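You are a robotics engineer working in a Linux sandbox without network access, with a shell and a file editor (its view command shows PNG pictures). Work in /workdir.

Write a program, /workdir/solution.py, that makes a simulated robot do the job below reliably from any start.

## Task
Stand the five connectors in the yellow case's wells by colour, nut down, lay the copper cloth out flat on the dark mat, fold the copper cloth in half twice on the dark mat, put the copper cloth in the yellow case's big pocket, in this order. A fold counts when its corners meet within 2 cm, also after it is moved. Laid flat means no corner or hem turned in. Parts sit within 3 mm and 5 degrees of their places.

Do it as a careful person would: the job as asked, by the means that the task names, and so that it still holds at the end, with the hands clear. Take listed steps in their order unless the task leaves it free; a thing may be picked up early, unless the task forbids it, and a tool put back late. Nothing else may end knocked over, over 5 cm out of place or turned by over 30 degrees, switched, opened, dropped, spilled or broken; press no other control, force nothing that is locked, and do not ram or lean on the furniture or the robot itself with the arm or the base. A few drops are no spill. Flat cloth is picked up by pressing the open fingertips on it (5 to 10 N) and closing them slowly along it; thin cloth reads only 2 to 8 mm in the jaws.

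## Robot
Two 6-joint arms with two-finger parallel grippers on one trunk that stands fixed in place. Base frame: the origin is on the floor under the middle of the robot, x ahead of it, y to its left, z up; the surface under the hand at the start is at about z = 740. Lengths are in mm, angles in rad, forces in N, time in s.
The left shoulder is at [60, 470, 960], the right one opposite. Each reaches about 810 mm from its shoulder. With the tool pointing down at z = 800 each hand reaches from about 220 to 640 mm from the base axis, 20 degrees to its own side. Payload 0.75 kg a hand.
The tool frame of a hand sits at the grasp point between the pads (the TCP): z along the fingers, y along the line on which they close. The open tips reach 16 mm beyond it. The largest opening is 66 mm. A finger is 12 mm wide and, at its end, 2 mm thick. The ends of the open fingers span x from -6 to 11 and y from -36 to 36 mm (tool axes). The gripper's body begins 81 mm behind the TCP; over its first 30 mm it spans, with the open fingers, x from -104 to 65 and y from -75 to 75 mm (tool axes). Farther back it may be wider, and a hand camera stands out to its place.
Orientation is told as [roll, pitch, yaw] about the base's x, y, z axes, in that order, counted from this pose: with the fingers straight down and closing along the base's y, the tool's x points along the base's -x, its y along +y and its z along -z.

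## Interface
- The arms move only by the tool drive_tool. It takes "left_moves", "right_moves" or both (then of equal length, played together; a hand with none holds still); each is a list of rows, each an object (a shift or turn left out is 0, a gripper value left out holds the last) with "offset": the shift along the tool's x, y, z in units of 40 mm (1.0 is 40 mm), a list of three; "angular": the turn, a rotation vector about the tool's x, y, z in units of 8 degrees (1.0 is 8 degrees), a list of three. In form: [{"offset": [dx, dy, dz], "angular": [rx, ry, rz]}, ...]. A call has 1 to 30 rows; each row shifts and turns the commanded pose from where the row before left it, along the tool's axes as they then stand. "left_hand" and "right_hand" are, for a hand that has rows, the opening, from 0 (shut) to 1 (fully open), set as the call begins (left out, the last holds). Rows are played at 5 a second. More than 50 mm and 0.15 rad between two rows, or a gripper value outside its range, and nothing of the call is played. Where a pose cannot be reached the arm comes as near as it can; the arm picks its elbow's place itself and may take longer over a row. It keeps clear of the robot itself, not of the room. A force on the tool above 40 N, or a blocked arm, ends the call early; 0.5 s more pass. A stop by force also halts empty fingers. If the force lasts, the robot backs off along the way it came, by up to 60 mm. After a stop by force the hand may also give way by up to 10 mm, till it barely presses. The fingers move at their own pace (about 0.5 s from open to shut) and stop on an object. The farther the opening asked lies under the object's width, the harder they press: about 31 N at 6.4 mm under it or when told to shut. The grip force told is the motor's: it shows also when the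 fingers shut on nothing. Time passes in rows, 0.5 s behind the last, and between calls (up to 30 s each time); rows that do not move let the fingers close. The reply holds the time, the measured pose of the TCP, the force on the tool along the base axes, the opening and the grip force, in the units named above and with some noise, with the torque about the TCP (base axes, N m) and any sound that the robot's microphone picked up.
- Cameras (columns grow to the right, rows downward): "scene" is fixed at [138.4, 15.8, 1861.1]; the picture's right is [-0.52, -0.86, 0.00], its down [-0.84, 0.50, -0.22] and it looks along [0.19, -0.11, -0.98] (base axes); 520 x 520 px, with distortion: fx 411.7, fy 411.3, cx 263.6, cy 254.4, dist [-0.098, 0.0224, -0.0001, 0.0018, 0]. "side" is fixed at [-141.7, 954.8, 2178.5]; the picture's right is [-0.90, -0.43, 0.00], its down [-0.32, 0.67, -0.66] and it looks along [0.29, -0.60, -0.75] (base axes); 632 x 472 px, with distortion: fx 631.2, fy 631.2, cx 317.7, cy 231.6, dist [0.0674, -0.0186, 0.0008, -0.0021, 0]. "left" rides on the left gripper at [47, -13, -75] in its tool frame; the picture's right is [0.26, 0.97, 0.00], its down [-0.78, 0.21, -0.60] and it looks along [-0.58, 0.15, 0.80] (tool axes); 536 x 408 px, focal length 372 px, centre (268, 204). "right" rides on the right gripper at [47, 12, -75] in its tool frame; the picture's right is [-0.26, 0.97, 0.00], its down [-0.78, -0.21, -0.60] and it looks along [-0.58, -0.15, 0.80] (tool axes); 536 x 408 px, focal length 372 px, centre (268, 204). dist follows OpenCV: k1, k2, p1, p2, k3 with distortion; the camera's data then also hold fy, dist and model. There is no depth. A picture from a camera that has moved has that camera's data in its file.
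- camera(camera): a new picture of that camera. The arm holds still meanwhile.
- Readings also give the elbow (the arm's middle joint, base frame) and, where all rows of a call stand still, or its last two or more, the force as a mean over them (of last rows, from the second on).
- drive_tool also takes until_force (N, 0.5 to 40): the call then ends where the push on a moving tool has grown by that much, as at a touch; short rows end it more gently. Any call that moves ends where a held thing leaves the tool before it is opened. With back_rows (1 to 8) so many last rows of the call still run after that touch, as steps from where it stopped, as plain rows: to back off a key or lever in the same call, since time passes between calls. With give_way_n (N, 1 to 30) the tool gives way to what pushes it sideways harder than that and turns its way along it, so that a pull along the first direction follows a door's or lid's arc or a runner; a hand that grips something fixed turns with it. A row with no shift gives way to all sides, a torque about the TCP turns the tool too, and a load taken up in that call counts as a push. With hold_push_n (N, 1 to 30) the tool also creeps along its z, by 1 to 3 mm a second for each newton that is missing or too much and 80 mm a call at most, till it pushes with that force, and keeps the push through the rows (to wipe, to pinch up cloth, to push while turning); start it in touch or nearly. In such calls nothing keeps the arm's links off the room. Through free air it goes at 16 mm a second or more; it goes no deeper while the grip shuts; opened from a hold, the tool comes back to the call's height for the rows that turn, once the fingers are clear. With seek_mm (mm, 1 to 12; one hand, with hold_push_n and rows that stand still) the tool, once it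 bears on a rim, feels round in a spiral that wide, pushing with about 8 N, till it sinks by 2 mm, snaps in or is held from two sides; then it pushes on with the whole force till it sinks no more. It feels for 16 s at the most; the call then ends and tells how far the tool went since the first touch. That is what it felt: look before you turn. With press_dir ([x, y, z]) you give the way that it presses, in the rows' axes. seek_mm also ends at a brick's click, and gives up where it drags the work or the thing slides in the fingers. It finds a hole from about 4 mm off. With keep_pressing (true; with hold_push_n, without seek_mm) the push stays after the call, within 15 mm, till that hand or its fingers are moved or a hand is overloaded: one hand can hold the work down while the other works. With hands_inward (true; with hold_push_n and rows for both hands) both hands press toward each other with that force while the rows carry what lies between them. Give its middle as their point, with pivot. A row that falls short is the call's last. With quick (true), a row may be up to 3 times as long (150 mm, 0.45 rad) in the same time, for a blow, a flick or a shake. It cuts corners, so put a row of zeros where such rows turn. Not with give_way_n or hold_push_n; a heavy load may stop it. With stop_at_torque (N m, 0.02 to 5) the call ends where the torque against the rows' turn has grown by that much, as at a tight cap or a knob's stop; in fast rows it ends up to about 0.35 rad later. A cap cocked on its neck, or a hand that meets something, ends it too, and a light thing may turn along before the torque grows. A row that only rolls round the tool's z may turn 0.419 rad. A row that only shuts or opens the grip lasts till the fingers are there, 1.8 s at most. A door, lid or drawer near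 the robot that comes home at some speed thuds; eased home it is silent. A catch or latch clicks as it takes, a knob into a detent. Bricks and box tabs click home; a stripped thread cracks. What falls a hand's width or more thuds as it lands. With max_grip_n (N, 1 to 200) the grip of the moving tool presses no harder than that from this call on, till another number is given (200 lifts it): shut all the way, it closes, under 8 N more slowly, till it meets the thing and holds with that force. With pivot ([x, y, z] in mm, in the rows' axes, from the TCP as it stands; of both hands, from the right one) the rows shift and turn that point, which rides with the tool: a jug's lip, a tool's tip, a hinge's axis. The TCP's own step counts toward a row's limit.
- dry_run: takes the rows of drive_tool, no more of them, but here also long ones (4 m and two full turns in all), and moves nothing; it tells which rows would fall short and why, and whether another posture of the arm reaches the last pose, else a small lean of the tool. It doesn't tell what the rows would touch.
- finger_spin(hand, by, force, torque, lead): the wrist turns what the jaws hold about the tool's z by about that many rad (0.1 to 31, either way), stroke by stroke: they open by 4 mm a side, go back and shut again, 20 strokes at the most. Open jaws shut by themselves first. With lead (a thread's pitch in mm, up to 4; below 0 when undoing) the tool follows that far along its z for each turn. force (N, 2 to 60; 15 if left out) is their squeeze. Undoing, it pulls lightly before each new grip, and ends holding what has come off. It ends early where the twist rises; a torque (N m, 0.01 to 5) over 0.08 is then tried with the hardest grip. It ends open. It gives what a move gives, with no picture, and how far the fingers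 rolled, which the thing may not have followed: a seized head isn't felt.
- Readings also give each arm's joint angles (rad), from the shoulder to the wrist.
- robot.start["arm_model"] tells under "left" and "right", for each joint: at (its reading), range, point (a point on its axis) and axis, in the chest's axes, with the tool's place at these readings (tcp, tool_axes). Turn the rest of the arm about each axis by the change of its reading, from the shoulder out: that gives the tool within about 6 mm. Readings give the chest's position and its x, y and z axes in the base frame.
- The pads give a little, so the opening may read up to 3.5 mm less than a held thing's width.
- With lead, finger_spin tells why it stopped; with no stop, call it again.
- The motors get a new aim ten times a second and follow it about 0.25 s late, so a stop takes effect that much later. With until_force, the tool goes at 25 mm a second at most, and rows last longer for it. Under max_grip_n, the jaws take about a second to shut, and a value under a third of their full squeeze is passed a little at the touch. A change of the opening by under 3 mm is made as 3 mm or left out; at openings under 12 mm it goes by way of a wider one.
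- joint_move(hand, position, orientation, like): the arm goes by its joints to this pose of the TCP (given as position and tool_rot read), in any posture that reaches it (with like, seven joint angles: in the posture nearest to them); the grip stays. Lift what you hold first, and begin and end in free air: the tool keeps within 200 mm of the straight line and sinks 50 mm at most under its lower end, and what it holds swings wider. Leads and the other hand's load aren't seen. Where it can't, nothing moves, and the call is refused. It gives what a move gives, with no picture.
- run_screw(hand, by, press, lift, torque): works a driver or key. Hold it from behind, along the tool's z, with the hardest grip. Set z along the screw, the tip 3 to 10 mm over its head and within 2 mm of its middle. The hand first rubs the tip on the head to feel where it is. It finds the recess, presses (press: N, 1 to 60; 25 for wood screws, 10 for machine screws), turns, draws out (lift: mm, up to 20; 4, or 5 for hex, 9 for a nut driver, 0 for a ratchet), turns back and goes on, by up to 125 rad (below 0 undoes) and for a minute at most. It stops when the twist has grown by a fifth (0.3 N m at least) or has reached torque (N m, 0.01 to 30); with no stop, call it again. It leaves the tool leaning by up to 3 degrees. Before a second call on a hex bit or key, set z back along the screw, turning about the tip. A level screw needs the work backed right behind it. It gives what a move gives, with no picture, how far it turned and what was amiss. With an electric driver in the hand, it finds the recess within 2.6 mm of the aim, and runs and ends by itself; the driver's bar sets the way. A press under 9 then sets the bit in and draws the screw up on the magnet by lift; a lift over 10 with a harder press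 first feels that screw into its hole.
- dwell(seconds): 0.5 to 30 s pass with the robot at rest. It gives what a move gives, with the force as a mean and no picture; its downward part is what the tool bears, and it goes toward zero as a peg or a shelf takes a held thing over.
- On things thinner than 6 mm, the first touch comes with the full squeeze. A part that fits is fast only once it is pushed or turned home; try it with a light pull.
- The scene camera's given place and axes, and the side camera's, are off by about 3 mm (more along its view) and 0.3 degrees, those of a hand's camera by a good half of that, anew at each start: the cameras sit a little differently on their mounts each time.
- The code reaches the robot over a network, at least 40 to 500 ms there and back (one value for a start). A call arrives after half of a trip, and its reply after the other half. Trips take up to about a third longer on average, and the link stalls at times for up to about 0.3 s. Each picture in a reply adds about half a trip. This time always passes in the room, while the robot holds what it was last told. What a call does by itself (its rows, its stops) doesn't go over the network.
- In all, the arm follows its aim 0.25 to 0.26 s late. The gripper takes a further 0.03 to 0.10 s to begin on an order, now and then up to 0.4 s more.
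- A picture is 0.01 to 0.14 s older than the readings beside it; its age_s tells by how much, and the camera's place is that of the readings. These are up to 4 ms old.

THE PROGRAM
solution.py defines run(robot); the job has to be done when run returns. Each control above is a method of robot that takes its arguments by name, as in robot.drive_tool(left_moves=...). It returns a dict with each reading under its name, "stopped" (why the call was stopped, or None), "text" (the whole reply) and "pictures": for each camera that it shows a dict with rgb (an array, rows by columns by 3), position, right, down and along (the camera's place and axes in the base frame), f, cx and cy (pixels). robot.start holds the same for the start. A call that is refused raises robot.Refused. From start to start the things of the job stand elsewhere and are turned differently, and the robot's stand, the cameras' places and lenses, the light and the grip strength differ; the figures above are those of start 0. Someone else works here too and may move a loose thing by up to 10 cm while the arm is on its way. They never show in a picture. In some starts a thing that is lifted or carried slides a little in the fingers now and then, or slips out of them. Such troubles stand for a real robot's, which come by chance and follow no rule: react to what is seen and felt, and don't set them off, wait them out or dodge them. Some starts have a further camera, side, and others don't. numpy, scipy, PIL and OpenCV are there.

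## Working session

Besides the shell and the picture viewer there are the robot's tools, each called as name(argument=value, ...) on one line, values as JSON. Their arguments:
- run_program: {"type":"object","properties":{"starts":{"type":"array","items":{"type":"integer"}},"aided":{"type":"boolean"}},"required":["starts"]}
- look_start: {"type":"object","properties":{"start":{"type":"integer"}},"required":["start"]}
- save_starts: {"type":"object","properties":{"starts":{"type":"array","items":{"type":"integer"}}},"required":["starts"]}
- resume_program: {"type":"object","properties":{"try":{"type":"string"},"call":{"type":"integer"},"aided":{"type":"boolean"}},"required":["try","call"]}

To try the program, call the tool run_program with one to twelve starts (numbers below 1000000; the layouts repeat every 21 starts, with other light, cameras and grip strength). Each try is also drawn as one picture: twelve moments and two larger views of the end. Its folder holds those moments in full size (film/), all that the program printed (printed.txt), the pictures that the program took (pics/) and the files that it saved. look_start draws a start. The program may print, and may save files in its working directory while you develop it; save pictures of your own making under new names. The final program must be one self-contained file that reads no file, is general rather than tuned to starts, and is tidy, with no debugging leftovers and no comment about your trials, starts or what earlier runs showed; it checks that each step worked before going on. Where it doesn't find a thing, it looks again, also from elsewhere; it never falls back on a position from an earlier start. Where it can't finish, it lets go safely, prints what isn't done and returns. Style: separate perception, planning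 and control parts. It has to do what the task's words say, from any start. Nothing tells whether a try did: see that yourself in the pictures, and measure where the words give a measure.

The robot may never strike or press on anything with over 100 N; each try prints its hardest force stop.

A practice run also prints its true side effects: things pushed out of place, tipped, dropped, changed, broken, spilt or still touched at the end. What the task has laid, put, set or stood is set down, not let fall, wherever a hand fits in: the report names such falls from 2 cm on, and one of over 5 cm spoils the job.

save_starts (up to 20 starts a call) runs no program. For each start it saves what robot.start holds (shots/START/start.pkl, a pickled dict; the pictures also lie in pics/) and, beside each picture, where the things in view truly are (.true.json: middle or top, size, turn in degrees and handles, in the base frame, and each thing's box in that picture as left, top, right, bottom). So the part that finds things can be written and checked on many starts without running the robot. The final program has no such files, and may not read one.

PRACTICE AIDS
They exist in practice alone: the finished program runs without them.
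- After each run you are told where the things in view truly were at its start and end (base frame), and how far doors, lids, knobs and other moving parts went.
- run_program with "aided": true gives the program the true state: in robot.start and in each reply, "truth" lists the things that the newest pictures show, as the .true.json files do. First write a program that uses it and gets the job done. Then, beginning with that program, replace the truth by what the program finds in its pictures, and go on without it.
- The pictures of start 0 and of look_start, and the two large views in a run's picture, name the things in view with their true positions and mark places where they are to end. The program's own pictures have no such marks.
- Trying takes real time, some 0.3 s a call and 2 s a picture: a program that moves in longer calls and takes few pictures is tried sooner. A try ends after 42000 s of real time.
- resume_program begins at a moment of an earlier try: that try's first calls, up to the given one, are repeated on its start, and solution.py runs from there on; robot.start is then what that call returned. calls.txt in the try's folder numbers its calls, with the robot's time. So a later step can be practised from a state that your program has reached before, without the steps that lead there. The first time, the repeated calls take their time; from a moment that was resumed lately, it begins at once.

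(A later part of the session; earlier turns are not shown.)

```bash
cd /workdir; ls; ls src dev; wc -l src/*.py; cat src/10_geometry.py
```

```text
dev
mont.py
pics
runs
shots
solution.py
src
start0
sum.py
sum.txt
dev:
base0.py
build.py
common.py
e1.py
e2.py
e3.py
e4.py
e5.py
e6.py
e7.py
fits.pkl
harness.py
lib.py
t1.py
t10.py
t11.py
t12.py
t2.py
t3.py
t4.py
t5.py
t6.py
t7.py
t8.py
t9.py
tile.py
u.py
vis0.py

src:
10_geometry.py
20_vision.py
30_connectors.py
40_planning.py
50_control.py
60_survey.py
70_seating.py
  227 src/10_geometry.py
  396 src/20_vision.py
  172 src/30_connectors.py
   24 src/40_planning.py
  146 src/50_control.py
   73 src/60_survey.py
  188 src/70_seating.py
 1226 total
"""Packs a range test kit: five connectors into their wells, then the copper cloth,
spread out and folded twice on the mat, into the big pocket.

Parts: geometry, perception, planning, control, and the job that ties them together.
Lengths are in mm, angles in rad. A pose is [x, y, z, yaw, lean_x, lean_y]: the place of
the TCP, the heading of the hand, and the way and angle by which the fingers lean.
"""
import itertools

import cv2
import numpy as np
from scipy import ndimage
from scipy.optimize import least_squares
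from scipy.spatial.transform import Rotation

# ======================================================================================
# Geometry
# ======================================================================================

HANDS = ("left", "right")
UP = np.array([0.0, 0.0, 1.0])
FINGERS_DOWN = np.diag([-1.0, 1.0, -1.0])
TIP = 16.0
FULL_GAP = 66.0
DEG = np.pi / 180

TABLE_Z = 740.0
MAT_Z = 742.0
MAT_HALF = 205.0
CASE_HALF = np.array([145.0, 113.0])
CASE_RIM_Z = 774.0
POCKET_MIDDLE = np.array([30.5, 0.0])
POCKET_HALF = np.array([111.5, 110.0])
POCKET_Z = 744.0
RING_Z = 772.7
RING_OUTER = 17.5
RING_INNER = 12.3
WELL_FLOOR_Z = 750.0
WELLS = {"green": (-113.1, -87.05), "white": (-113.1, -43.95), "blue": (-113.1, 3.1),
         "orange": (-113.1, 44.15), "red": (-113.1, 85.15)}
SQUARE = np.array([[-1.0, -1.0], [1.0, -1.0], [1.0, 1.0], [-1.0, 1.0]])


def norm(v):
    return np.linalg.norm(v, axis=-1)


def unit(v):
    v = np.asarray(v, float)
    return v / np.maximum(norm(v), 1e-9)[..., None]


def wrap(angle, period=2 * np.pi):
    return (angle + period / 2) % period - period / 2


def heading(v):
    return np.arctan2(v[1], v[0])


def way(angle):
    return np.array([np.cos(angle), np.sin(angle)])


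def left_of(v):
    return np.stack([-v[..., 1], v[..., 0]], -1)


def at_height(xy, z):
    xy = np.asarray(xy, float)[..., :2]
    return np.concatenate([xy, np.broadcast_to(z, xy.shape[:-1])[..., None]], -1)


def placed(place, points):
    """Points of a thing that stands at place = [x, y, yaw], in the base frame."""
    c, s = way(place[2])
    out = np.array(points, float)
    out[..., :2] = out[..., :2] @ np.array([[c, s], [-s, c]]) + place[:2]
    return out


def unplaced(place, points):
    c, s = way(place[2])
    return (np.asarray(points, float)[..., :2] - place[:2]) @ np.array([[c, -s], [s, c]])


def turn(rotvec):
    return cv2.Rodrigues(np.asarray(rotvec, float))[0]


def rotvec_of(matrix):
    return Rotation.from_matrix(matrix).as_rotvec()


def frame(rotation, origin):
    out = np.eye(4)
    out[:3, :3], out[:3, 3] = rotation, origin
    return out


def twist(x):
    return frame(turn(x[:3]), x[3:6])


def moved(transform, points):
    return np.asarray(points, float) @ transform[:3, :3].T + transform[:3, 3]


def pose(xy, z, yaw=0.0, lean=(0.0, 0.0)):
    return np.array([xy[0], xy[1], z, yaw, lean[0], lean[1]], float)


def raised(p, dz):
    return p + np.array([0, 0, dz, 0, 0, 0])


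def frame_of(p):
    return frame(turn([p[5], -p[4], 0.0]) @ turn(p[3] * UP) @ FINGERS_DOWN, p[:3])


def pose_of(transform, near_yaw):
    fingers = transform[:3, 2]
    lean = unit(fingers[:2]) * np.arccos(np.clip(-fingers[2], -1, 1))
    upright = turn([-lean[1], lean[0], 0.0]) @ transform[:3, :3]
    yaw = near_yaw + wrap(heading(-upright[:2, 0]) - near_yaw)
    return pose(transform[:2, 3], transform[2, 3], yaw, lean)


def by_tips(p):
    """The pose that puts the fingertips, not the TCP, at the place of p."""
    return np.r_[p[:3] - TIP * frame_of(p)[:3, 2], p[3:]]


def support_z(xy, mat, case):
    """The height of what a small thing would rest on there."""
    on_case = unplaced(case, xy)
    if (np.abs(on_case - POCKET_MIDDLE) < POCKET_HALF).all():
        return POCKET_Z
    if (np.abs(on_case) < CASE_HALF).all():
        return RING_Z
    return MAT_Z if (np.abs(unplaced(mat, xy)) < MAT_HALF).all() else TABLE_Z


class Arm:
    """Kinematics of one arm, and the errors by which it differs from its readings.

    errors: six joint offsets, a shift of the shoulder, a twist of the camera on its mount.
    """

    JOINTS = [0, 1, 3, 4, 5, 6]
    ERROR_SPREAD = np.array([0.03, 0.02, 0.02, 0.06, 0.04, 0.06, 8, 8, 6,
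                             0.004, 0.004, 0.004, 2, 2, 2])

    def __init__(self, model, chest):
        def pick(key):
            return np.array(model[key], float)[self.JOINTS]

        self.zero, self.limits = pick("at"), pick("range")
        self.axes, self.points = unit(pick("axis")), pick("point") + chest
        axes = Rotation.from_matrix(np.array(model["tool_axes"]).T).as_matrix()
        self.tool = frame(axes, np.array(model["tcp"]) + chest)
        self.shoulder = self.points[1]
        self.hand_length = norm(self.points[4] - self.tool[:3, 3])
        self.span = norm(self.points[2] - self.points[1]) + norm(self.points[4] - self.points[2])
        self.roll_sign = np.sign(self.axes[5] @ self.tool[:3, 2])
        self.errors = np.zeros(15)

    def chain(self, q):
        """Tool frame at the joint angles q, and the joints' axes and points there."""
        rotation, shift = np.eye(3), np.zeros(3)
        axes, points = np.empty((6, 3)), np.empty((6, 3))
        for j in range(6):
            axes[j], points[j] = rotation @ self.axes[j], rotation @ self.points[j] + shift
            rotation = rotation @ turn(self.axes[j] * (q[j] - self.zero[j]))
            shift = points[j] - rotation @ self.points[j]
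        return frame(rotation, shift) @ self.tool, axes, points

    def correction(self, q, errors=None):
        """Takes a frame on the hand from where it is read to where it truly is."""
        errors = self.errors if errors is None else errors
        out = self.chain(q + errors[:6])[0] @ np.linalg.inv(self.chain(q)[0])
        out[:3, 3] += errors[6:9]
        return out

    def true_camera(self, q, read_frame, errors=None):
        errors = self.errors if errors is None else errors
        return self.correction(q, errors) @ read_frame @ twist(errors[9:])

    def bearing(self, xy):
        return heading(np.asarray(xy)[:2] - self.shoulder[:2])

    def joints_for(self, p, margin=0.06):
        """Joint readings at which the tool truly has the pose p; None if out of reach."""
        goal = frame_of(p)
        goal[:3, 3] -= self.errors[6:9]
        wrist = goal[:3, 3] - self.hand_length * goal[:3, 2]
        if norm(wrist - self.shoulder) > self.span - 40 * margin - 1:
            return None
        bearing = self.bearing(wrist)
        q = np.array([bearing * self.axes[0, 2], 0.1, 1.7, 0.0, 1.2,
                      wrap(bearing - p[3]) * self.roll_sign])
        for _ in range(40):
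            now, axes, points = self.chain(q)
            miss = np.r_[(goal[:3, 3] - now[:3, 3]) / 300, rotvec_of(goal[:3, :3] @ now[:3, :3].T)]
            if norm(miss) < 2e-4:
                q = q - self.errors[:6]
                inside = (q > self.limits[:, 0] + margin) & (q < self.limits[:, 1] - margin)
                return q if inside.all() and q[4] > 0.12 else None
            jacobian = np.vstack([np.cross(axes, now[:3, 3] - points).T / 300, axes.T])
            step = np.linalg.solve(jacobian.T @ jacobian + 1e-5 * np.eye(6), jacobian.T @ miss)
            q = q + step * min(1.0, 0.5 / np.abs(step).max())
        return None

    def reaching(self, xy, z, yaw, least=0.0, line=None, most=1.4, spare=22.0):
        """The pose there with the least lean that the arm reaches with room to spare.

        The fingers lean away from the shoulder or, with line, along that heading. None if none does.
        """
        outward = way(self.bearing(xy))
        if line is not None:
            outward = way(line) * (1 if way(line) @ outward >= 0 else -1)
        for lean in np.arange(least, most + 1e-6, 0.04):
            p = pose(xy, z, yaw, outward * lean)
            wrist = p[:3] - self.hand_length * frame_of(p)[:3, 2] - self.errors[6:9]
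            if norm(wrist - self.shoulder) < self.span - spare and self.joints_for(p) is not None:
                return p
        return None
```

```bash
cd /workdir; cat src/20_vision.py
```

```text
# ======================================================================================
# Perception: pictures, colours and the landmarks (mat and case)
# ======================================================================================

SLATE, WOOD, YELLOW, RED, ORANGE, BLUE, GREEN, COPPER, WHITE, DARK, UNSEEN = range(11)
SLATE_CHROMA = (-0.10, -0.10)
# What the labels look like, as log(red / green) and log(green / blue).
SAMPLES = [(SLATE, SLATE_CHROMA), (WOOD, (0.27, 0.42)), (COPPER, (0.50, 0.48)),
           (YELLOW, (0.24, 1.25)), (YELLOW, (0.22, 1.9)), (RED, (1.30, 0.05)), (RED, (1.35, 0.6)),
           (ORANGE, (0.78, 0.95)), (ORANGE, (0.8, 1.4)), (ORANGE, (0.85, 2.0)),
           (BLUE, (-0.70, -0.70)), (BLUE, (-0.35, -0.62)), (GREEN, (-0.95, 0.55)), (GREEN, (-0.6, 1.0))]
LEAST_CONTRAST = 0.15
COLOUR = {"green": GREEN, "white": WHITE, "blue": BLUE, "orange": ORANGE, "red": RED}


def any_of(*labels):
    return sum(1 << k for k in labels)


def none_of(*labels):
    return any_of(*range(UNSEEN)) & ~any_of(*labels)


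class View:
    """A picture with its camera. tone is the colour cast and the mat's brightness in it."""

    def __init__(self, picture, tone=None):
        self.rgb = picture["rgb"].astype(np.float32)
        self.logs = np.log(cv2.GaussianBlur(self.rgb, (0, 0), 0.7) + 4)
        self.focal = np.array([picture["f"], picture.get("fy", picture["f"])])
        self.centre = np.array([picture["cx"], picture["cy"]]) - 0.5
        self.lens = np.array(picture.get("dist", np.zeros(5)), float)
        axes = np.array([picture["right"], picture["down"], picture["along"]]).T
        self.read_frame = frame(Rotation.from_matrix(axes).as_matrix(), picture["position"])
        self.frame = self.read_frame
        self.joints = self.tool = None
        self.set_tone((0.0, 0.0, 65.0) if tone is None else tone)

    def set_tone(self, tone):
        self.tone = tone
        logs = self.logs
        self.chroma = logs[..., :2] - logs[..., 1:] - np.float32(tone[:2])
        self.light = (np.exp(logs.max(-1)) - 4) / np.float32(tone[2])
        a, b = self.chroma[..., 0], self.chroma[..., 1]
        nearest = np.argmin([(a - p) ** 2 + (b - q) ** 2 for _, (p, q) in SAMPLES], 0)
        labels = np.array([label for label, _ in SAMPLES], np.uint8)[nearest]
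        labels[(labels == SLATE) & (self.light > 1.6)] = WHITE
        labels[self.light < np.where(np.isin(labels, (RED, BLUE, GREEN)), 0.35, 0.56)] = DARK
        self.labels = labels

    @property
    def eye(self):
        return self.frame[:3, 3]

    def project(self, points, camera=None):
        camera = self.frame if camera is None else camera
        local = (np.asarray(points, float) - camera[:3, 3]) @ camera[:3, :3]
        flat = np.clip(local[..., :2] / np.maximum(local[..., 2:], 1e-3), -3, 3)
        if self.lens.any():
            k1, k2, p1, p2, k3 = self.lens
            x, y = flat[..., 0], flat[..., 1]
            r = np.minimum(x * x + y * y, 1.2)
            gain = 1 + r * (k1 + r * (k2 + r * k3))
            flat = np.stack([x * gain + 2 * p1 * x * y + p2 * (r + 2 * x * x),
                             y * gain + 2 * p2 * x * y + p1 * (r + 2 * y * y)], -1)
        return flat * self.focal + self.centre

    def rays(self, pixels):
        flat = (np.asarray(pixels, float) - self.centre) / self.focal
        if self.lens.any() and flat.size:
            flat = cv2.undistortPoints(flat.reshape(-1, 1, 2), np.eye(3), self.lens).reshape(flat.shape)
        return at_height(flat, 1.0) @ self.frame[:3, :3].T

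    def on_plane(self, pixels, z):
        rays = self.rays(pixels)
        return self.eye + rays * ((z - self.eye[2]) / np.minimum(rays[..., 2:], -1e-3))

    def pick(self, image, pixels, outside):
        """Values of an image of this view at the nearest pixels."""
        rows, columns = image.shape[:2]
        x, y = np.rint(pixels[..., 0]).astype(int), np.rint(pixels[..., 1]).astype(int)
        values = image[np.clip(y, 0, rows - 1), np.clip(x, 0, columns - 1)]
        values[(x < 0) | (x >= columns) | (y < 0) | (y >= rows)] = outside
        return values

    def shows(self, pixels, label_sets):
        return (label_sets >> self.pick(self.labels, pixels, UNSEEN).astype(int)) & 1 > 0

    def contrast(self, pixels, others):
        return norm(self.pick(self.logs, pixels, 0) - self.pick(self.logs, others, 0))

    def sample(self, image, pixels):
        return cv2.remap(image, pixels.astype(np.float32), None, cv2.INTER_LINEAR,
                         borderMode=cv2.BORDER_REPLICATE)

    def tone_on(self, mat):
        """Colour cast and brightness as the mat shows them; None if too little of it shows."""
        grid = np.mgrid[-170:171:10, -170:171:10].reshape(2, -1).T
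        pixels = self.project(at_height(placed(mat, grid), MAT_Z))
        pixels = pixels[self.shows(pixels, any_of(SLATE))]
        if len(pixels) < 150:
            return None
        cast = np.median(self.pick(self.chroma, pixels, 0), 0) - SLATE_CHROMA + self.tone[:2]
        return (*cast, np.percentile(self.pick(self.light, pixels, 0), 65) * self.tone[2])


class Outline:
    """Points on edges, with the ways outward and along, and the colours on either side."""

    def __init__(self, points, outward, along, inside, outside, rim=False):
        self.points, self.outward, self.along = points, outward, along
        self.inside, self.outside, self.rim = (np.broadcast_to(part, len(points))
                                               for part in (inside, outside, rim))

    @staticmethod
    def level(points, outward, *sides):
        return Outline(points, at_height(outward, 0.0), at_height(left_of(outward), 0.0), *sides)

    @staticmethod
    def box(half, z, count, *sides):
        along = np.linspace(0.04, 0.96, count)[:, None]
        corners = SQUARE * half
        ends = list(zip(corners, np.roll(corners, -1, 0)))
        points = np.vstack([a + along * (b - a) for a, b in ends])
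        outward = np.repeat([-left_of(unit(b - a)) for a, b in ends], count, 0)
        return Outline.level(at_height(points, z), outward, *sides)

    @staticmethod
    def circle(middle, radius, z, count, *sides):
        outward = way(np.arange(count) * 2 * np.pi / count).T
        return Outline.level(at_height(np.array(middle) + radius * outward, z), outward, *sides)

    def parts(self):
        return self.points, self.outward, self.along, self.inside, self.outside, self.rim

    def __add__(self, other):
        return Outline(*(np.concatenate(pair) for pair in zip(self.parts(), other.parts())))

    def __getitem__(self, which):
        return Outline(*(part[which] for part in self.parts()))

    def moved(self, transform):
        rotation = transform[:3, :3].T
        return Outline(moved(transform, self.points), self.outward @ rotation, self.along @ rotation,
                       *self.parts()[3:])

    def at(self, place):
        return self.moved(twist(np.r_[0, 0, place[2], place[:2], 0]))

    def usable(self, view):
        """False where a rim's own wall shows behind it, or a point lies behind the camera."""
        to_eye = view.eye - self.points
        facing = (to_eye * self.outward).sum(1) > -5
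        return ~(self.rim & facing) & (to_eye @ view.frame[:3, 2] < -20)

    def in_view(self, view, camera=None):
        """Pixels of the points, and the outward normals in the picture."""
        pixels = view.project(self.points, camera)
        along = view.project(self.points + self.along, camera) - pixels
        outward = view.project(self.points + self.outward, camera) - pixels
        normals = left_of(unit(along))
        return pixels, normals * np.sign((normals * outward).sum(1))[:, None]

    def find(self, view, reach, camera=None):
        """Searches across each edge. Gives which were found, their pixels and their normals."""
        pixels, normals = self.in_view(view, camera)
        steps = np.arange(-reach - 3, reach + 3.01, 0.5)
        line = pixels[:, None] + steps[None, :, None] * normals[:, None]
        colours = view.sample(view.rgb, line)
        slope = np.pad(norm(colours[:, 2:] - colours[:, :-2]), ((0, 0), (1, 1)))
        fits = np.pad(view.shows(line, self.inside[:, None])[:, :-10]
                      & view.shows(line, self.outside[:, None])[:, 10:], ((0, 0), (5, 5)))
        nearest = steps[np.where(fits, np.abs(steps), np.inf).argmin(1)]
        peak = np.where(fits & (np.abs(steps - nearest[:, None]) < 4), slope, -1).argmax(1)
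        window = np.clip(peak, 3, len(steps) - 4)[:, None] + np.arange(-3, 4)
        weights = np.take_along_axis(slope, window, 1)
        weights = np.maximum(weights - 0.3 * weights[:, 3:4], 0) + 1e-9
        shift = (weights * steps[window]).sum(1) / weights.sum(1)
        pixels = pixels + shift[:, None] * normals
        sharp = view.contrast(pixels - 2 * normals, pixels + 2 * normals) > LEAST_CONTRAST
        return fits.any(1) & sharp & self.usable(view), pixels, normals

    def agreeing(self, view):
        """Which of the points lie on an edge with their colours."""
        found, pixels, _ = self.find(view, 3)
        return found & (norm(pixels - view.project(self.points)) < 1.6)

    def shares(self, view, shifts, width):
        """For each shift, the share of points that then have their colours width mm to either side."""
        inner, outer = (view.project(self.points + side * self.outward + shifts[:, None])
                        for side in (-width, width))
        fits = view.shows(inner, self.inside) & view.shows(outer, self.outside)
        return (fits & (view.contrast(inner, outer) > 1.5 * LEAST_CONTRAST) & self.usable(view)).mean(1)

    def best_shift(self, view, reach, step):
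        """The level shift under which most points find their colours, and their share."""
        shifts = at_height(np.mgrid[-reach:reach + 0.1:step, -reach:reach + 0.1:step].reshape(2, -1).T, 0.0)
        shares = self.shares(view, shifts, step)
        return shifts[(shares - 1e-4 * norm(shifts)).argmax()], shares.max()


def case_outline():
    outline = Outline.box(CASE_HALF, CASE_RIM_Z, 30, any_of(YELLOW), any_of(WOOD, SLATE), True)
    for name, middle in WELLS.items():
        ring, foam = any_of(COLOUR[name]), any_of(SLATE, DARK)
        outline += Outline.circle(middle, RING_OUTER, RING_Z, 20, ring, foam)
        outline += Outline.circle(middle, RING_INNER, RING_Z, 12, foam, ring)
    return outline


MAT_OUTLINE = Outline.box(MAT_HALF, MAT_Z, 40, any_of(SLATE), any_of(WOOD))
CASE_OUTLINE = case_outline()


def fit_outline(view, model, start, spread, reaches):
    """Fits x so that model(x) = (outline, camera frame) lies on the picture's edges.

    Gives x and the matches (which points, their pixels, their normals), or None.
    """
    x = np.array(start, float)
    for reach in reaches:
        outline, camera = model(x)
        found, pixels, normals = outline.find(view, reach, camera)
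        if found.sum() < 15:
            return None
        slack = reach / 5

        def misses(y):
            outline, camera = model(y)
            off = view.project(outline.points[found], camera) - pixels[found]
            off = (off * normals[found]).sum(1) / slack
            return np.r_[0.5 * np.sign(off) * np.sqrt(np.log1p(off ** 2)), (y - start) / spread]

        x = least_squares(misses, x, x_scale=spread, max_nfev=15).x
    return x, (found, pixels[found], normals[found])


def best_camera_turn(view, outline, reach):
    """The turn of the camera, within reach, under which most of the outline finds its colours."""
    outline = outline[outline.usable(view)]
    pixels, normals = outline.in_view(view)
    rays = [view.rays(pixels + side * 5 * normals) for side in (-1, 1)]
    tilts = np.arange(-reach, reach + 1e-6, 0.9 * DEG)
    best, best_score = np.zeros(3), -np.inf
    for rotvec in itertools.product(tilts, tilts, np.linspace(-reach, reach, 5) * 0.6):
        camera = view.frame @ frame(turn(rotvec), np.zeros(3))
        inner, outer = (view.project(view.eye + 100 * r, camera) for r in rays)
        score = (view.shows(inner, outline.inside) & view.shows(outer, outline.outside)).sum()
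        if score - 40 * norm(rotvec) > best_score:
            best, best_score = np.array(rotvec), score - 40 * norm(rotvec)
    return best


def match_landmarks(view, outline, doubt):
    """Finds the landmarks' edges in a picture whose camera is known to within doubt (rad)."""
    start = np.r_[best_camera_turn(view, outline, doubt), 0, 0, 0]
    spread = np.array([0.05, 0.05, 0.05, 10, 10, 10])
    fit = fit_outline(view, lambda x: (outline, view.frame @ twist(x)), start, spread,
                      (20, 10, 5, 3))
    return fit and fit[1]


class Plan:
    """A grid of square cells on the table, for maps seen from above."""

    def __init__(self, low, high, cell):
        self.low, self.cell = np.array(low, float), cell
        xs, ys = (np.arange(a, b, cell) for a, b in zip(low, high))
        self.xy = np.stack(np.meshgrid(xs, ys), -1)
        self.shape = self.xy.shape[:2]

    def to_cells(self, xy):
        return (np.asarray(xy, float)[..., :2] - self.low) / self.cell

    def to_xy(self, cells):
        return np.asarray(cells, float) * self.cell + self.low

    def holds(self, xy):
        cells = self.to_cells(xy)
        return ((cells >= 0) & (cells <= np.array(self.shape[::-1]) - 1)).all(-1)

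    def labels(self, view, z):
        return view.pick(view.labels, view.project(at_height(self.xy, z)), UNSEEN)


BENCH = Plan((100, -850), (900, 750), 5.0)


def best_place(layers, yaws):
    """Where a pattern fits the bench best. Each layer is (map, points, weight)."""
    best, best_score, radius = None, -np.inf, 70
    for yaw in yaws:
        score = np.zeros(BENCH.shape, np.float32)
        for image, points, weight in layers:
            cells = np.rint(placed(np.r_[0, 0, yaw], points) / BENCH.cell).astype(int) + radius
            kernel = np.zeros((2 * radius + 1,) * 2, np.float32)
            np.add.at(kernel, (cells[:, 1], cells[:, 0]), weight / len(points))
            score += cv2.filter2D(image.astype(np.float32), -1, kernel, borderType=cv2.BORDER_CONSTANT)
        if score.max() > best_score:
            best, best_score = np.r_[BENCH.xy.reshape(-1, 2)[score.argmax()], yaw], score.max()
    return best, best_score


def filled_box(half, middle=(0, 0)):
    return np.mgrid[-half[0]:half[0]:5, -half[1]:half[1]:5].reshape(2, -1).T + 2.5 + middle


def refine_place(view, outline, place, reaches=(6, 4, 2.5)):
    fit = fit_outline(view, lambda x: (outline.at(x), view.frame), place,
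                      np.array([20, 20, 0.1]), reaches)
    return fit and fit[0]


def find_mat(view):
    labels = BENCH.labels(view, MAT_Z)
    border = Outline.box(MAT_HALF + 8, MAT_Z, 80, 0, 0).points[:, :2]
    inner = filled_box((MAT_HALF, MAT_HALF))
    place, score = best_place([(labels == SLATE, inner, 1.0), (labels == WOOD, inner, -3.0),
                               (labels == WOOD, border, 1.0)], np.arange(-45, 45, 3) * DEG)
    return refine_place(view, MAT_OUTLINE, place) if score > 0.8 else None


def find_case(view):
    labels = BENCH.labels(view, RING_Z)
    layers = [(labels == YELLOW, filled_box(POCKET_HALF, POCKET_MIDDLE), 1.0),
              (labels == WOOD, filled_box(CASE_HALF), -2.0),
              (labels == YELLOW, filled_box((25, 105), (-113, 0)), -0.5)]
    for name, middle in WELLS.items():
        ring = Outline.circle(middle, 15, 0, 16, 0, 0).points[:, :2]
        layers.append((labels == COLOUR[name], ring, 0.15))
    place, score = best_place(layers, np.arange(-180, 180, 6) * DEG)
    return refine_place(view, CASE_OUTLINE, place) if score > 0.5 else None


def case_near(view, guess):
    """The case's place from a close look at its wells; None if it isn't near the guess."""
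    shift, _ = CASE_OUTLINE.at(guess).best_shift(view, 12, 1.5)
    fit = fit_outline(view, lambda x: (CASE_OUTLINE.at(x), view.frame), guess + shift,
                      np.array([20, 20, 0.03]), (10, 5, 3))
    if fit and (CASE_OUTLINE.at(fit[0]).agreeing(view) & ~CASE_OUTLINE.rim).sum() >= 16:
        return fit[0]
    return None


class Survey:
    """Fits the arms' errors, the scene camera's and the landmarks' places to all pictures."""

    def __init__(self, arms, mat, case):
        self.arms, self.mat, self.case = arms, mat, case
        self.scene_twist = np.zeros(6)
        self.records = []

    def outline(self, mat=None, case=None):
        return (MAT_OUTLINE.at(self.mat if mat is None else mat)
                + CASE_OUTLINE.at(self.case if case is None else case))

    def add(self, camera, view, doubt):
        matches = match_landmarks(view, self.outline(), doubt)
        if matches:
            self.records.append((camera, view, matches))
        return bool(matches)

    def solve(self):
        spread = np.r_[Arm.ERROR_SPREAD, Arm.ERROR_SPREAD, 0.005, 0.005, 0.005, 3, 3, 6,
                       [300, 300, 1] * 2]
        prior = np.r_[np.zeros(36), self.mat, self.case]
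        now = np.r_[self.arms["left"].errors, self.arms["right"].errors, self.scene_twist,
                    self.mat, self.case]
        own = {"left": np.arange(15), "right": np.arange(15, 30), "scene": np.arange(30, 36)}

        def misses(record, x):
            camera, view, (found, pixels, normals) = record
            if camera == "scene":
                where = view.read_frame @ twist(x[own[camera]])
            else:
                where = self.arms[camera].true_camera(view.joints, view.read_frame, x[own[camera]])
            points = np.vstack([placed(x[36:39], MAT_OUTLINE.points), placed(x[39:], CASE_OUTLINE.points)])
            return ((view.project(points[found], where) - pixels) * normals).sum(1)

        for slack in (8.0, 3.0, 1.0, 1.0):
            normal, gradient = np.eye(42), (now - prior) / spread
            for record in self.records:
                miss = misses(record, now)
                free = np.r_[own[record[0]], 36:42]
                jacobian = np.zeros((len(miss), 42))
                for k in free:
                    jacobian[:, k] = (misses(record, now + 1e-4 * spread * np.eye(42)[k]) - miss) / 1e-4
                weights = 0.2 / (1 + (miss / slack) ** 2)
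                normal += jacobian.T @ (weights[:, None] * jacobian)
                gradient += jacobian.T @ (weights * miss)
            now = now - spread * np.linalg.solve(normal, gradient)
        self.arms["left"].errors, self.arms["right"].errors = now[:15], now[15:30]
        self.scene_twist, self.mat, self.case = now[30:36], now[36:39], now[39:]
        return [float(np.median(np.abs(misses(record, now)))) for record in self.records]
```

```bash
cd /workdir; cat src/30_connectors.py src/40_planning.py
```

```text
# ======================================================================================
# Perception: the connectors
# ======================================================================================

ANY = none_of()
NUT = [(0, 10), (18, 10)]


class Connector:
    """A connector's shape, in a frame with its origin under the nut and z along it.

    body and cap are stacks of circles (height, radius): the coloured part and the metal end.
    """

    # How far a fit may turn and shift it, in its own axes. Lying, its x points up.
    STANDING = np.array([1e-4, 1e-4, 1e-4, 10, 10, 1e-2])
    SEATED = np.array([0.01, 0.01, 1e-4, 0.7, 0.7, 10])
    HELD = np.array([0.008, 0.015, 1e-4, 1.0, 1.0, 3])
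    LYING = np.array([0.3, 0.06, 1e-4, 1.0, 10, 10])

    def __init__(self, name, body, cap, grip_height, side_height):
        self.name, self.label = name, COLOUR[name]
        self.body, self.cap = np.array(body, float), cap
        self.grip_height, self.side_height = grip_height, side_height
        self.length = max(height for height, _ in body + cap)
        self.radius = self.body[:, 1].max()

    @staticmethod
    def upright(where):
        return where[2, 2] > 0.9

    def middle(self, where):
        return moved(where, self.side_height * UP)

    @staticmethod
    def silhouette(view, where, circles, count):
        """Points round a stack as the camera sees it, their ways outward and along, and its hull."""
        ring = way(np.arange(40) * np.pi / 20).T
        points = np.vstack([at_height(ring * radius, height) for height, radius in circles])
        pixels = view.project(moved(where, points)).astype(np.float32)
        hull = cv2.convexHull(pixels, returnPoints=False)[:, 0]
        closed = np.r_[hull, hull[0]]
        steps = np.diff(pixels[closed], axis=0)
        run = np.r_[0, np.cumsum(norm(steps))]
        stations = (np.arange(count) + 0.5) / count * run[-1]
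        rim = np.stack([np.interp(stations, run, points[closed, k]) for k in range(3)], 1)
        normals = -left_of(unit(steps[np.searchsorted(run, stations) - 1]))
        to_own = view.frame[:3, :2].T @ where[:3, :3]
        return rim, normals @ to_own, left_of(normals) @ to_own, pixels[hull]

    def outline(self, view, where):
        """The edges that show in this view, in the connector's own frame."""
        if self.label == WHITE:
            stacks = [(self.body, 60, any_of(WHITE, SLATE), ANY)]
        else:
            stacks = [(self.body, 60, any_of(self.label), none_of(self.label))]
        stacks += [(self.cap, 40, none_of(self.label), ANY)] if self.cap else []
        stacks += [] if self.upright(where) else [(NUT, 40, none_of(self.label), none_of(self.label))]
        stacks.sort(key=lambda stack: norm(moved(where, np.mean(stack[0], 0)[0] * UP) - view.eye))
        parts, nearer = [], []
        for circles, count, inside, outside in stacks:
            *edges, hull = self.silhouette(view, where, circles, count)
            pixels = view.project(moved(where, edges[0]))
            free = [all(cv2.pointPolygonTest(other, tuple(p), True) < -2 for other in nearer) for p in pixels]
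            parts.append(Outline(*edges, inside, outside)[np.array(free)])
            nearer.append(hull)
        return sum(parts[1:], parts[0])

    def fit(self, view, where, spread, reaches=(5, 3)):
        """Fits the connector's frame to the picture. Gives it and the share of edges that agree."""
        pivot = frame(np.eye(3), self.side_height * UP)
        outline = self.outline(view, where)

        def place(x):
            return where @ pivot @ twist(x) @ np.linalg.inv(pivot)

        fit = fit_outline(view, lambda x: (outline.moved(place(x)), view.frame), np.zeros(6),
                          spread, reaches)
        if not fit or not self.filled(view, place(fit[0])):
            return where, 0.0
        where = place(fit[0])
        return where, self.outline(view, where).moved(where).agreeing(view).mean()

    def filled(self, view, where):
        """Whether the inside of its body's picture shows its colour."""
        rim = self.silhouette(view, where, self.body, 24)[0]
        inner = rim.mean(0) + np.linspace(0.2, 0.85, 5)[:, None, None] * (rim - rim.mean(0))
        pixels = view.project(moved(where, inner))
        own = view.shows(pixels, any_of(self.label)).mean()
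        fitting = view.shows(pixels, any_of(self.label, WHITE, SLATE, DARK)).mean()
        return own > (0.15 if self.cap else 0.35) and fitting > 0.75

    def held(self, view, expected):
        """Its frame in the tool's, from the frame in which it was last seen there."""
        before = view.tool @ expected
        slides = np.arange(-12, 6.1, 0.5)[:, None] * UP
        best, best_share = before, 0.0
        for tilt in np.arange(-15, 16, 3) * DEG:
            pivot = frame(np.eye(3), (self.grip_height - 8) * UP)
            where = before @ pivot @ twist(np.r_[0, tilt, 0, 0, 0, 0]) @ np.linalg.inv(pivot)
            shares = self.outline(view, where).moved(where).shares(view, slides, 0.6)
            shares = shares - 0.004 * norm(slides) - 0.5 * abs(tilt)
            if shares.max() > best_share:
                best, best_share = frame(np.eye(3), slides[shares.argmax()]) @ where, shares.max()
        where, share = self.fit(view, best, self.HELD)
        return np.linalg.inv(view.tool) @ where, share

    def patches(self, view):
        """Pixels in the middle of patches of this colour and about this width."""
        closing = np.ones((7, 7) if self.label == WHITE else (3, 3))
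        mask = cv2.morphologyEx((view.labels == self.label).astype(np.uint8), cv2.MORPH_CLOSE, closing)
        depth = cv2.distanceTransform(np.pad(mask, 1), cv2.DIST_L2, 5)[1:-1, 1:-1]
        rows, columns = np.nonzero((depth == ndimage.maximum_filter(depth, 15)) & (depth > 1.3))
        pixels = np.c_[columns, rows]
        places = view.on_plane(pixels, CASE_RIM_Z)
        widths = depth[rows, columns] * ((places - view.eye) @ view.frame[:3, 2]) / view.focal[0]
        least = 0.55 if self.label == WHITE else 0.12
        fitting = (widths > least * self.radius) & (widths < 1.8 * self.radius) & BENCH.holds(places)
        kept = []
        for k in sorted(np.flatnonzero(fitting), key=lambda k: -widths[k]):
            if all(norm(places[k] - places[other]) > 15 for other in kept):
                kept.append(k)
        return pixels[kept[:6]]

    def guesses(self, view, pixel, mat, case):
        """Frames in which it could stand or lie behind that pixel, each with its search's reach."""
        height = self.body[:, 0].mean() if self.label == GREEN else self.side_height
        for level in (TABLE_Z, RING_Z):
            for above in (height, self.radius):
                xy = view.on_plane(pixel, level + above)[:2]
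                floor = support_z(xy, mat, case)
                if abs(floor - level) > 10 or norm(unplaced(case, xy) - (-110, 0)) > 420:
                    continue
                if above == height:
                    yield frame(np.eye(3), at_height(xy, floor)), 21
                    continue
                for angle in np.arange(0, 360, 12) * DEG:
                    axis = at_height(way(angle), 0.0)
                    axes = np.c_[UP, np.cross(axis, UP), axis]
                    yield frame(axes, at_height(xy, floor + above) - self.side_height * axis), 6 if self.cap else 12

    def find(self, view, mat, case):
        """Its frame, standing or lying about, and the share of its edges that show; or None."""
        found = []
        for pixel in self.patches(view):
            tried = {True: [], False: []}
            for where, reach in self.guesses(view, pixel, mat, case):
                shift, share = self.outline(view, where).moved(where).best_shift(view, reach, 1.5)
                tried[self.upright(where)].append((share, frame(np.eye(3), shift) @ where))
            for upright, guesses in tried.items():
                for share, where in sorted(guesses, key=lambda guess: -guess[0])[:3]:
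                    if share > 0.35:
                        found.append(self.fit(view, where, self.STANDING if upright else self.LYING))
        best = max(found, key=lambda fit: fit[1], default=(None, 0))
        return best if best[1] > 0.55 else None

    def in_well(self, view, well):
        """Its frame if it stands on the floor of the well at that place, else None."""
        where, share = self.fit(view, frame(np.eye(3), at_height(well, WELL_FLOOR_Z)), self.SEATED, (6, 4, 3))
        print("   well", self.name, where[:3, 3] - at_height(well, WELL_FLOOR_Z), "%.2f" % share)
        return where if share > 0.5 and abs(where[2, 3] - WELL_FLOOR_Z) < 4 else None


SLEEVE, PLUG_END = [(27.2, 10), (46, 10), (47, 9)], [(47, 8), (56.5, 8)]
CONNECTORS = {c.name: c for c in (
    Connector("white", [(30, 16), (56.6, 16)], [], 50, 44),
    Connector("blue", SLEEVE, PLUG_END, 48, 37),
    Connector("orange", SLEEVE, PLUG_END, 48, 37),
    Connector("red", SLEEVE, PLUG_END, 48, 37),
    Connector("green", [(18.7, 8.5), (40, 8.4), (76, 6), (79, 5.2), (80, 4)], [], 48, 35))}


# ======================================================================================
# Planning
# ======================================================================================

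def finger_room(p, gap, posts):
    """The least distance from the fingers, which widen upward, to posts [x, y, top, radius]."""
    rise = posts[:, 2] - (p[2] - TIP)
    posts, rise = posts[rise > -3], np.maximum(rise[rise > -3], 0)
    x, y = np.abs(unplaced(p[[0, 1, 3]], posts)).T
    beside = np.maximum(x - 10 - 0.3 * rise, 0)
    behind = np.maximum(np.maximum(y - gap / 2 - 3 - 0.22 * rise, gap / 2 - y), 0)
    return np.min(np.hypot(beside, behind) - posts[:, 3], initial=100.0)


def roomy_pose(arm, xy, z, gap, posts, liked_yaw):
    """The upright pose there that leaves the fingers most room among the posts."""
    poses = [pose(xy, z, yaw) for yaw in arm.bearing(xy) + np.arange(-100, 101, 5) * DEG]
    poses.sort(key=lambda p: 2 * abs(p[3] - liked_yaw) - min(finger_room(p, gap, posts), 16))
    for p in poses:
        if all(arm.joints_for(raised(p, dz)) is not None for dz in (0, 100)):
            return p
    return None
```

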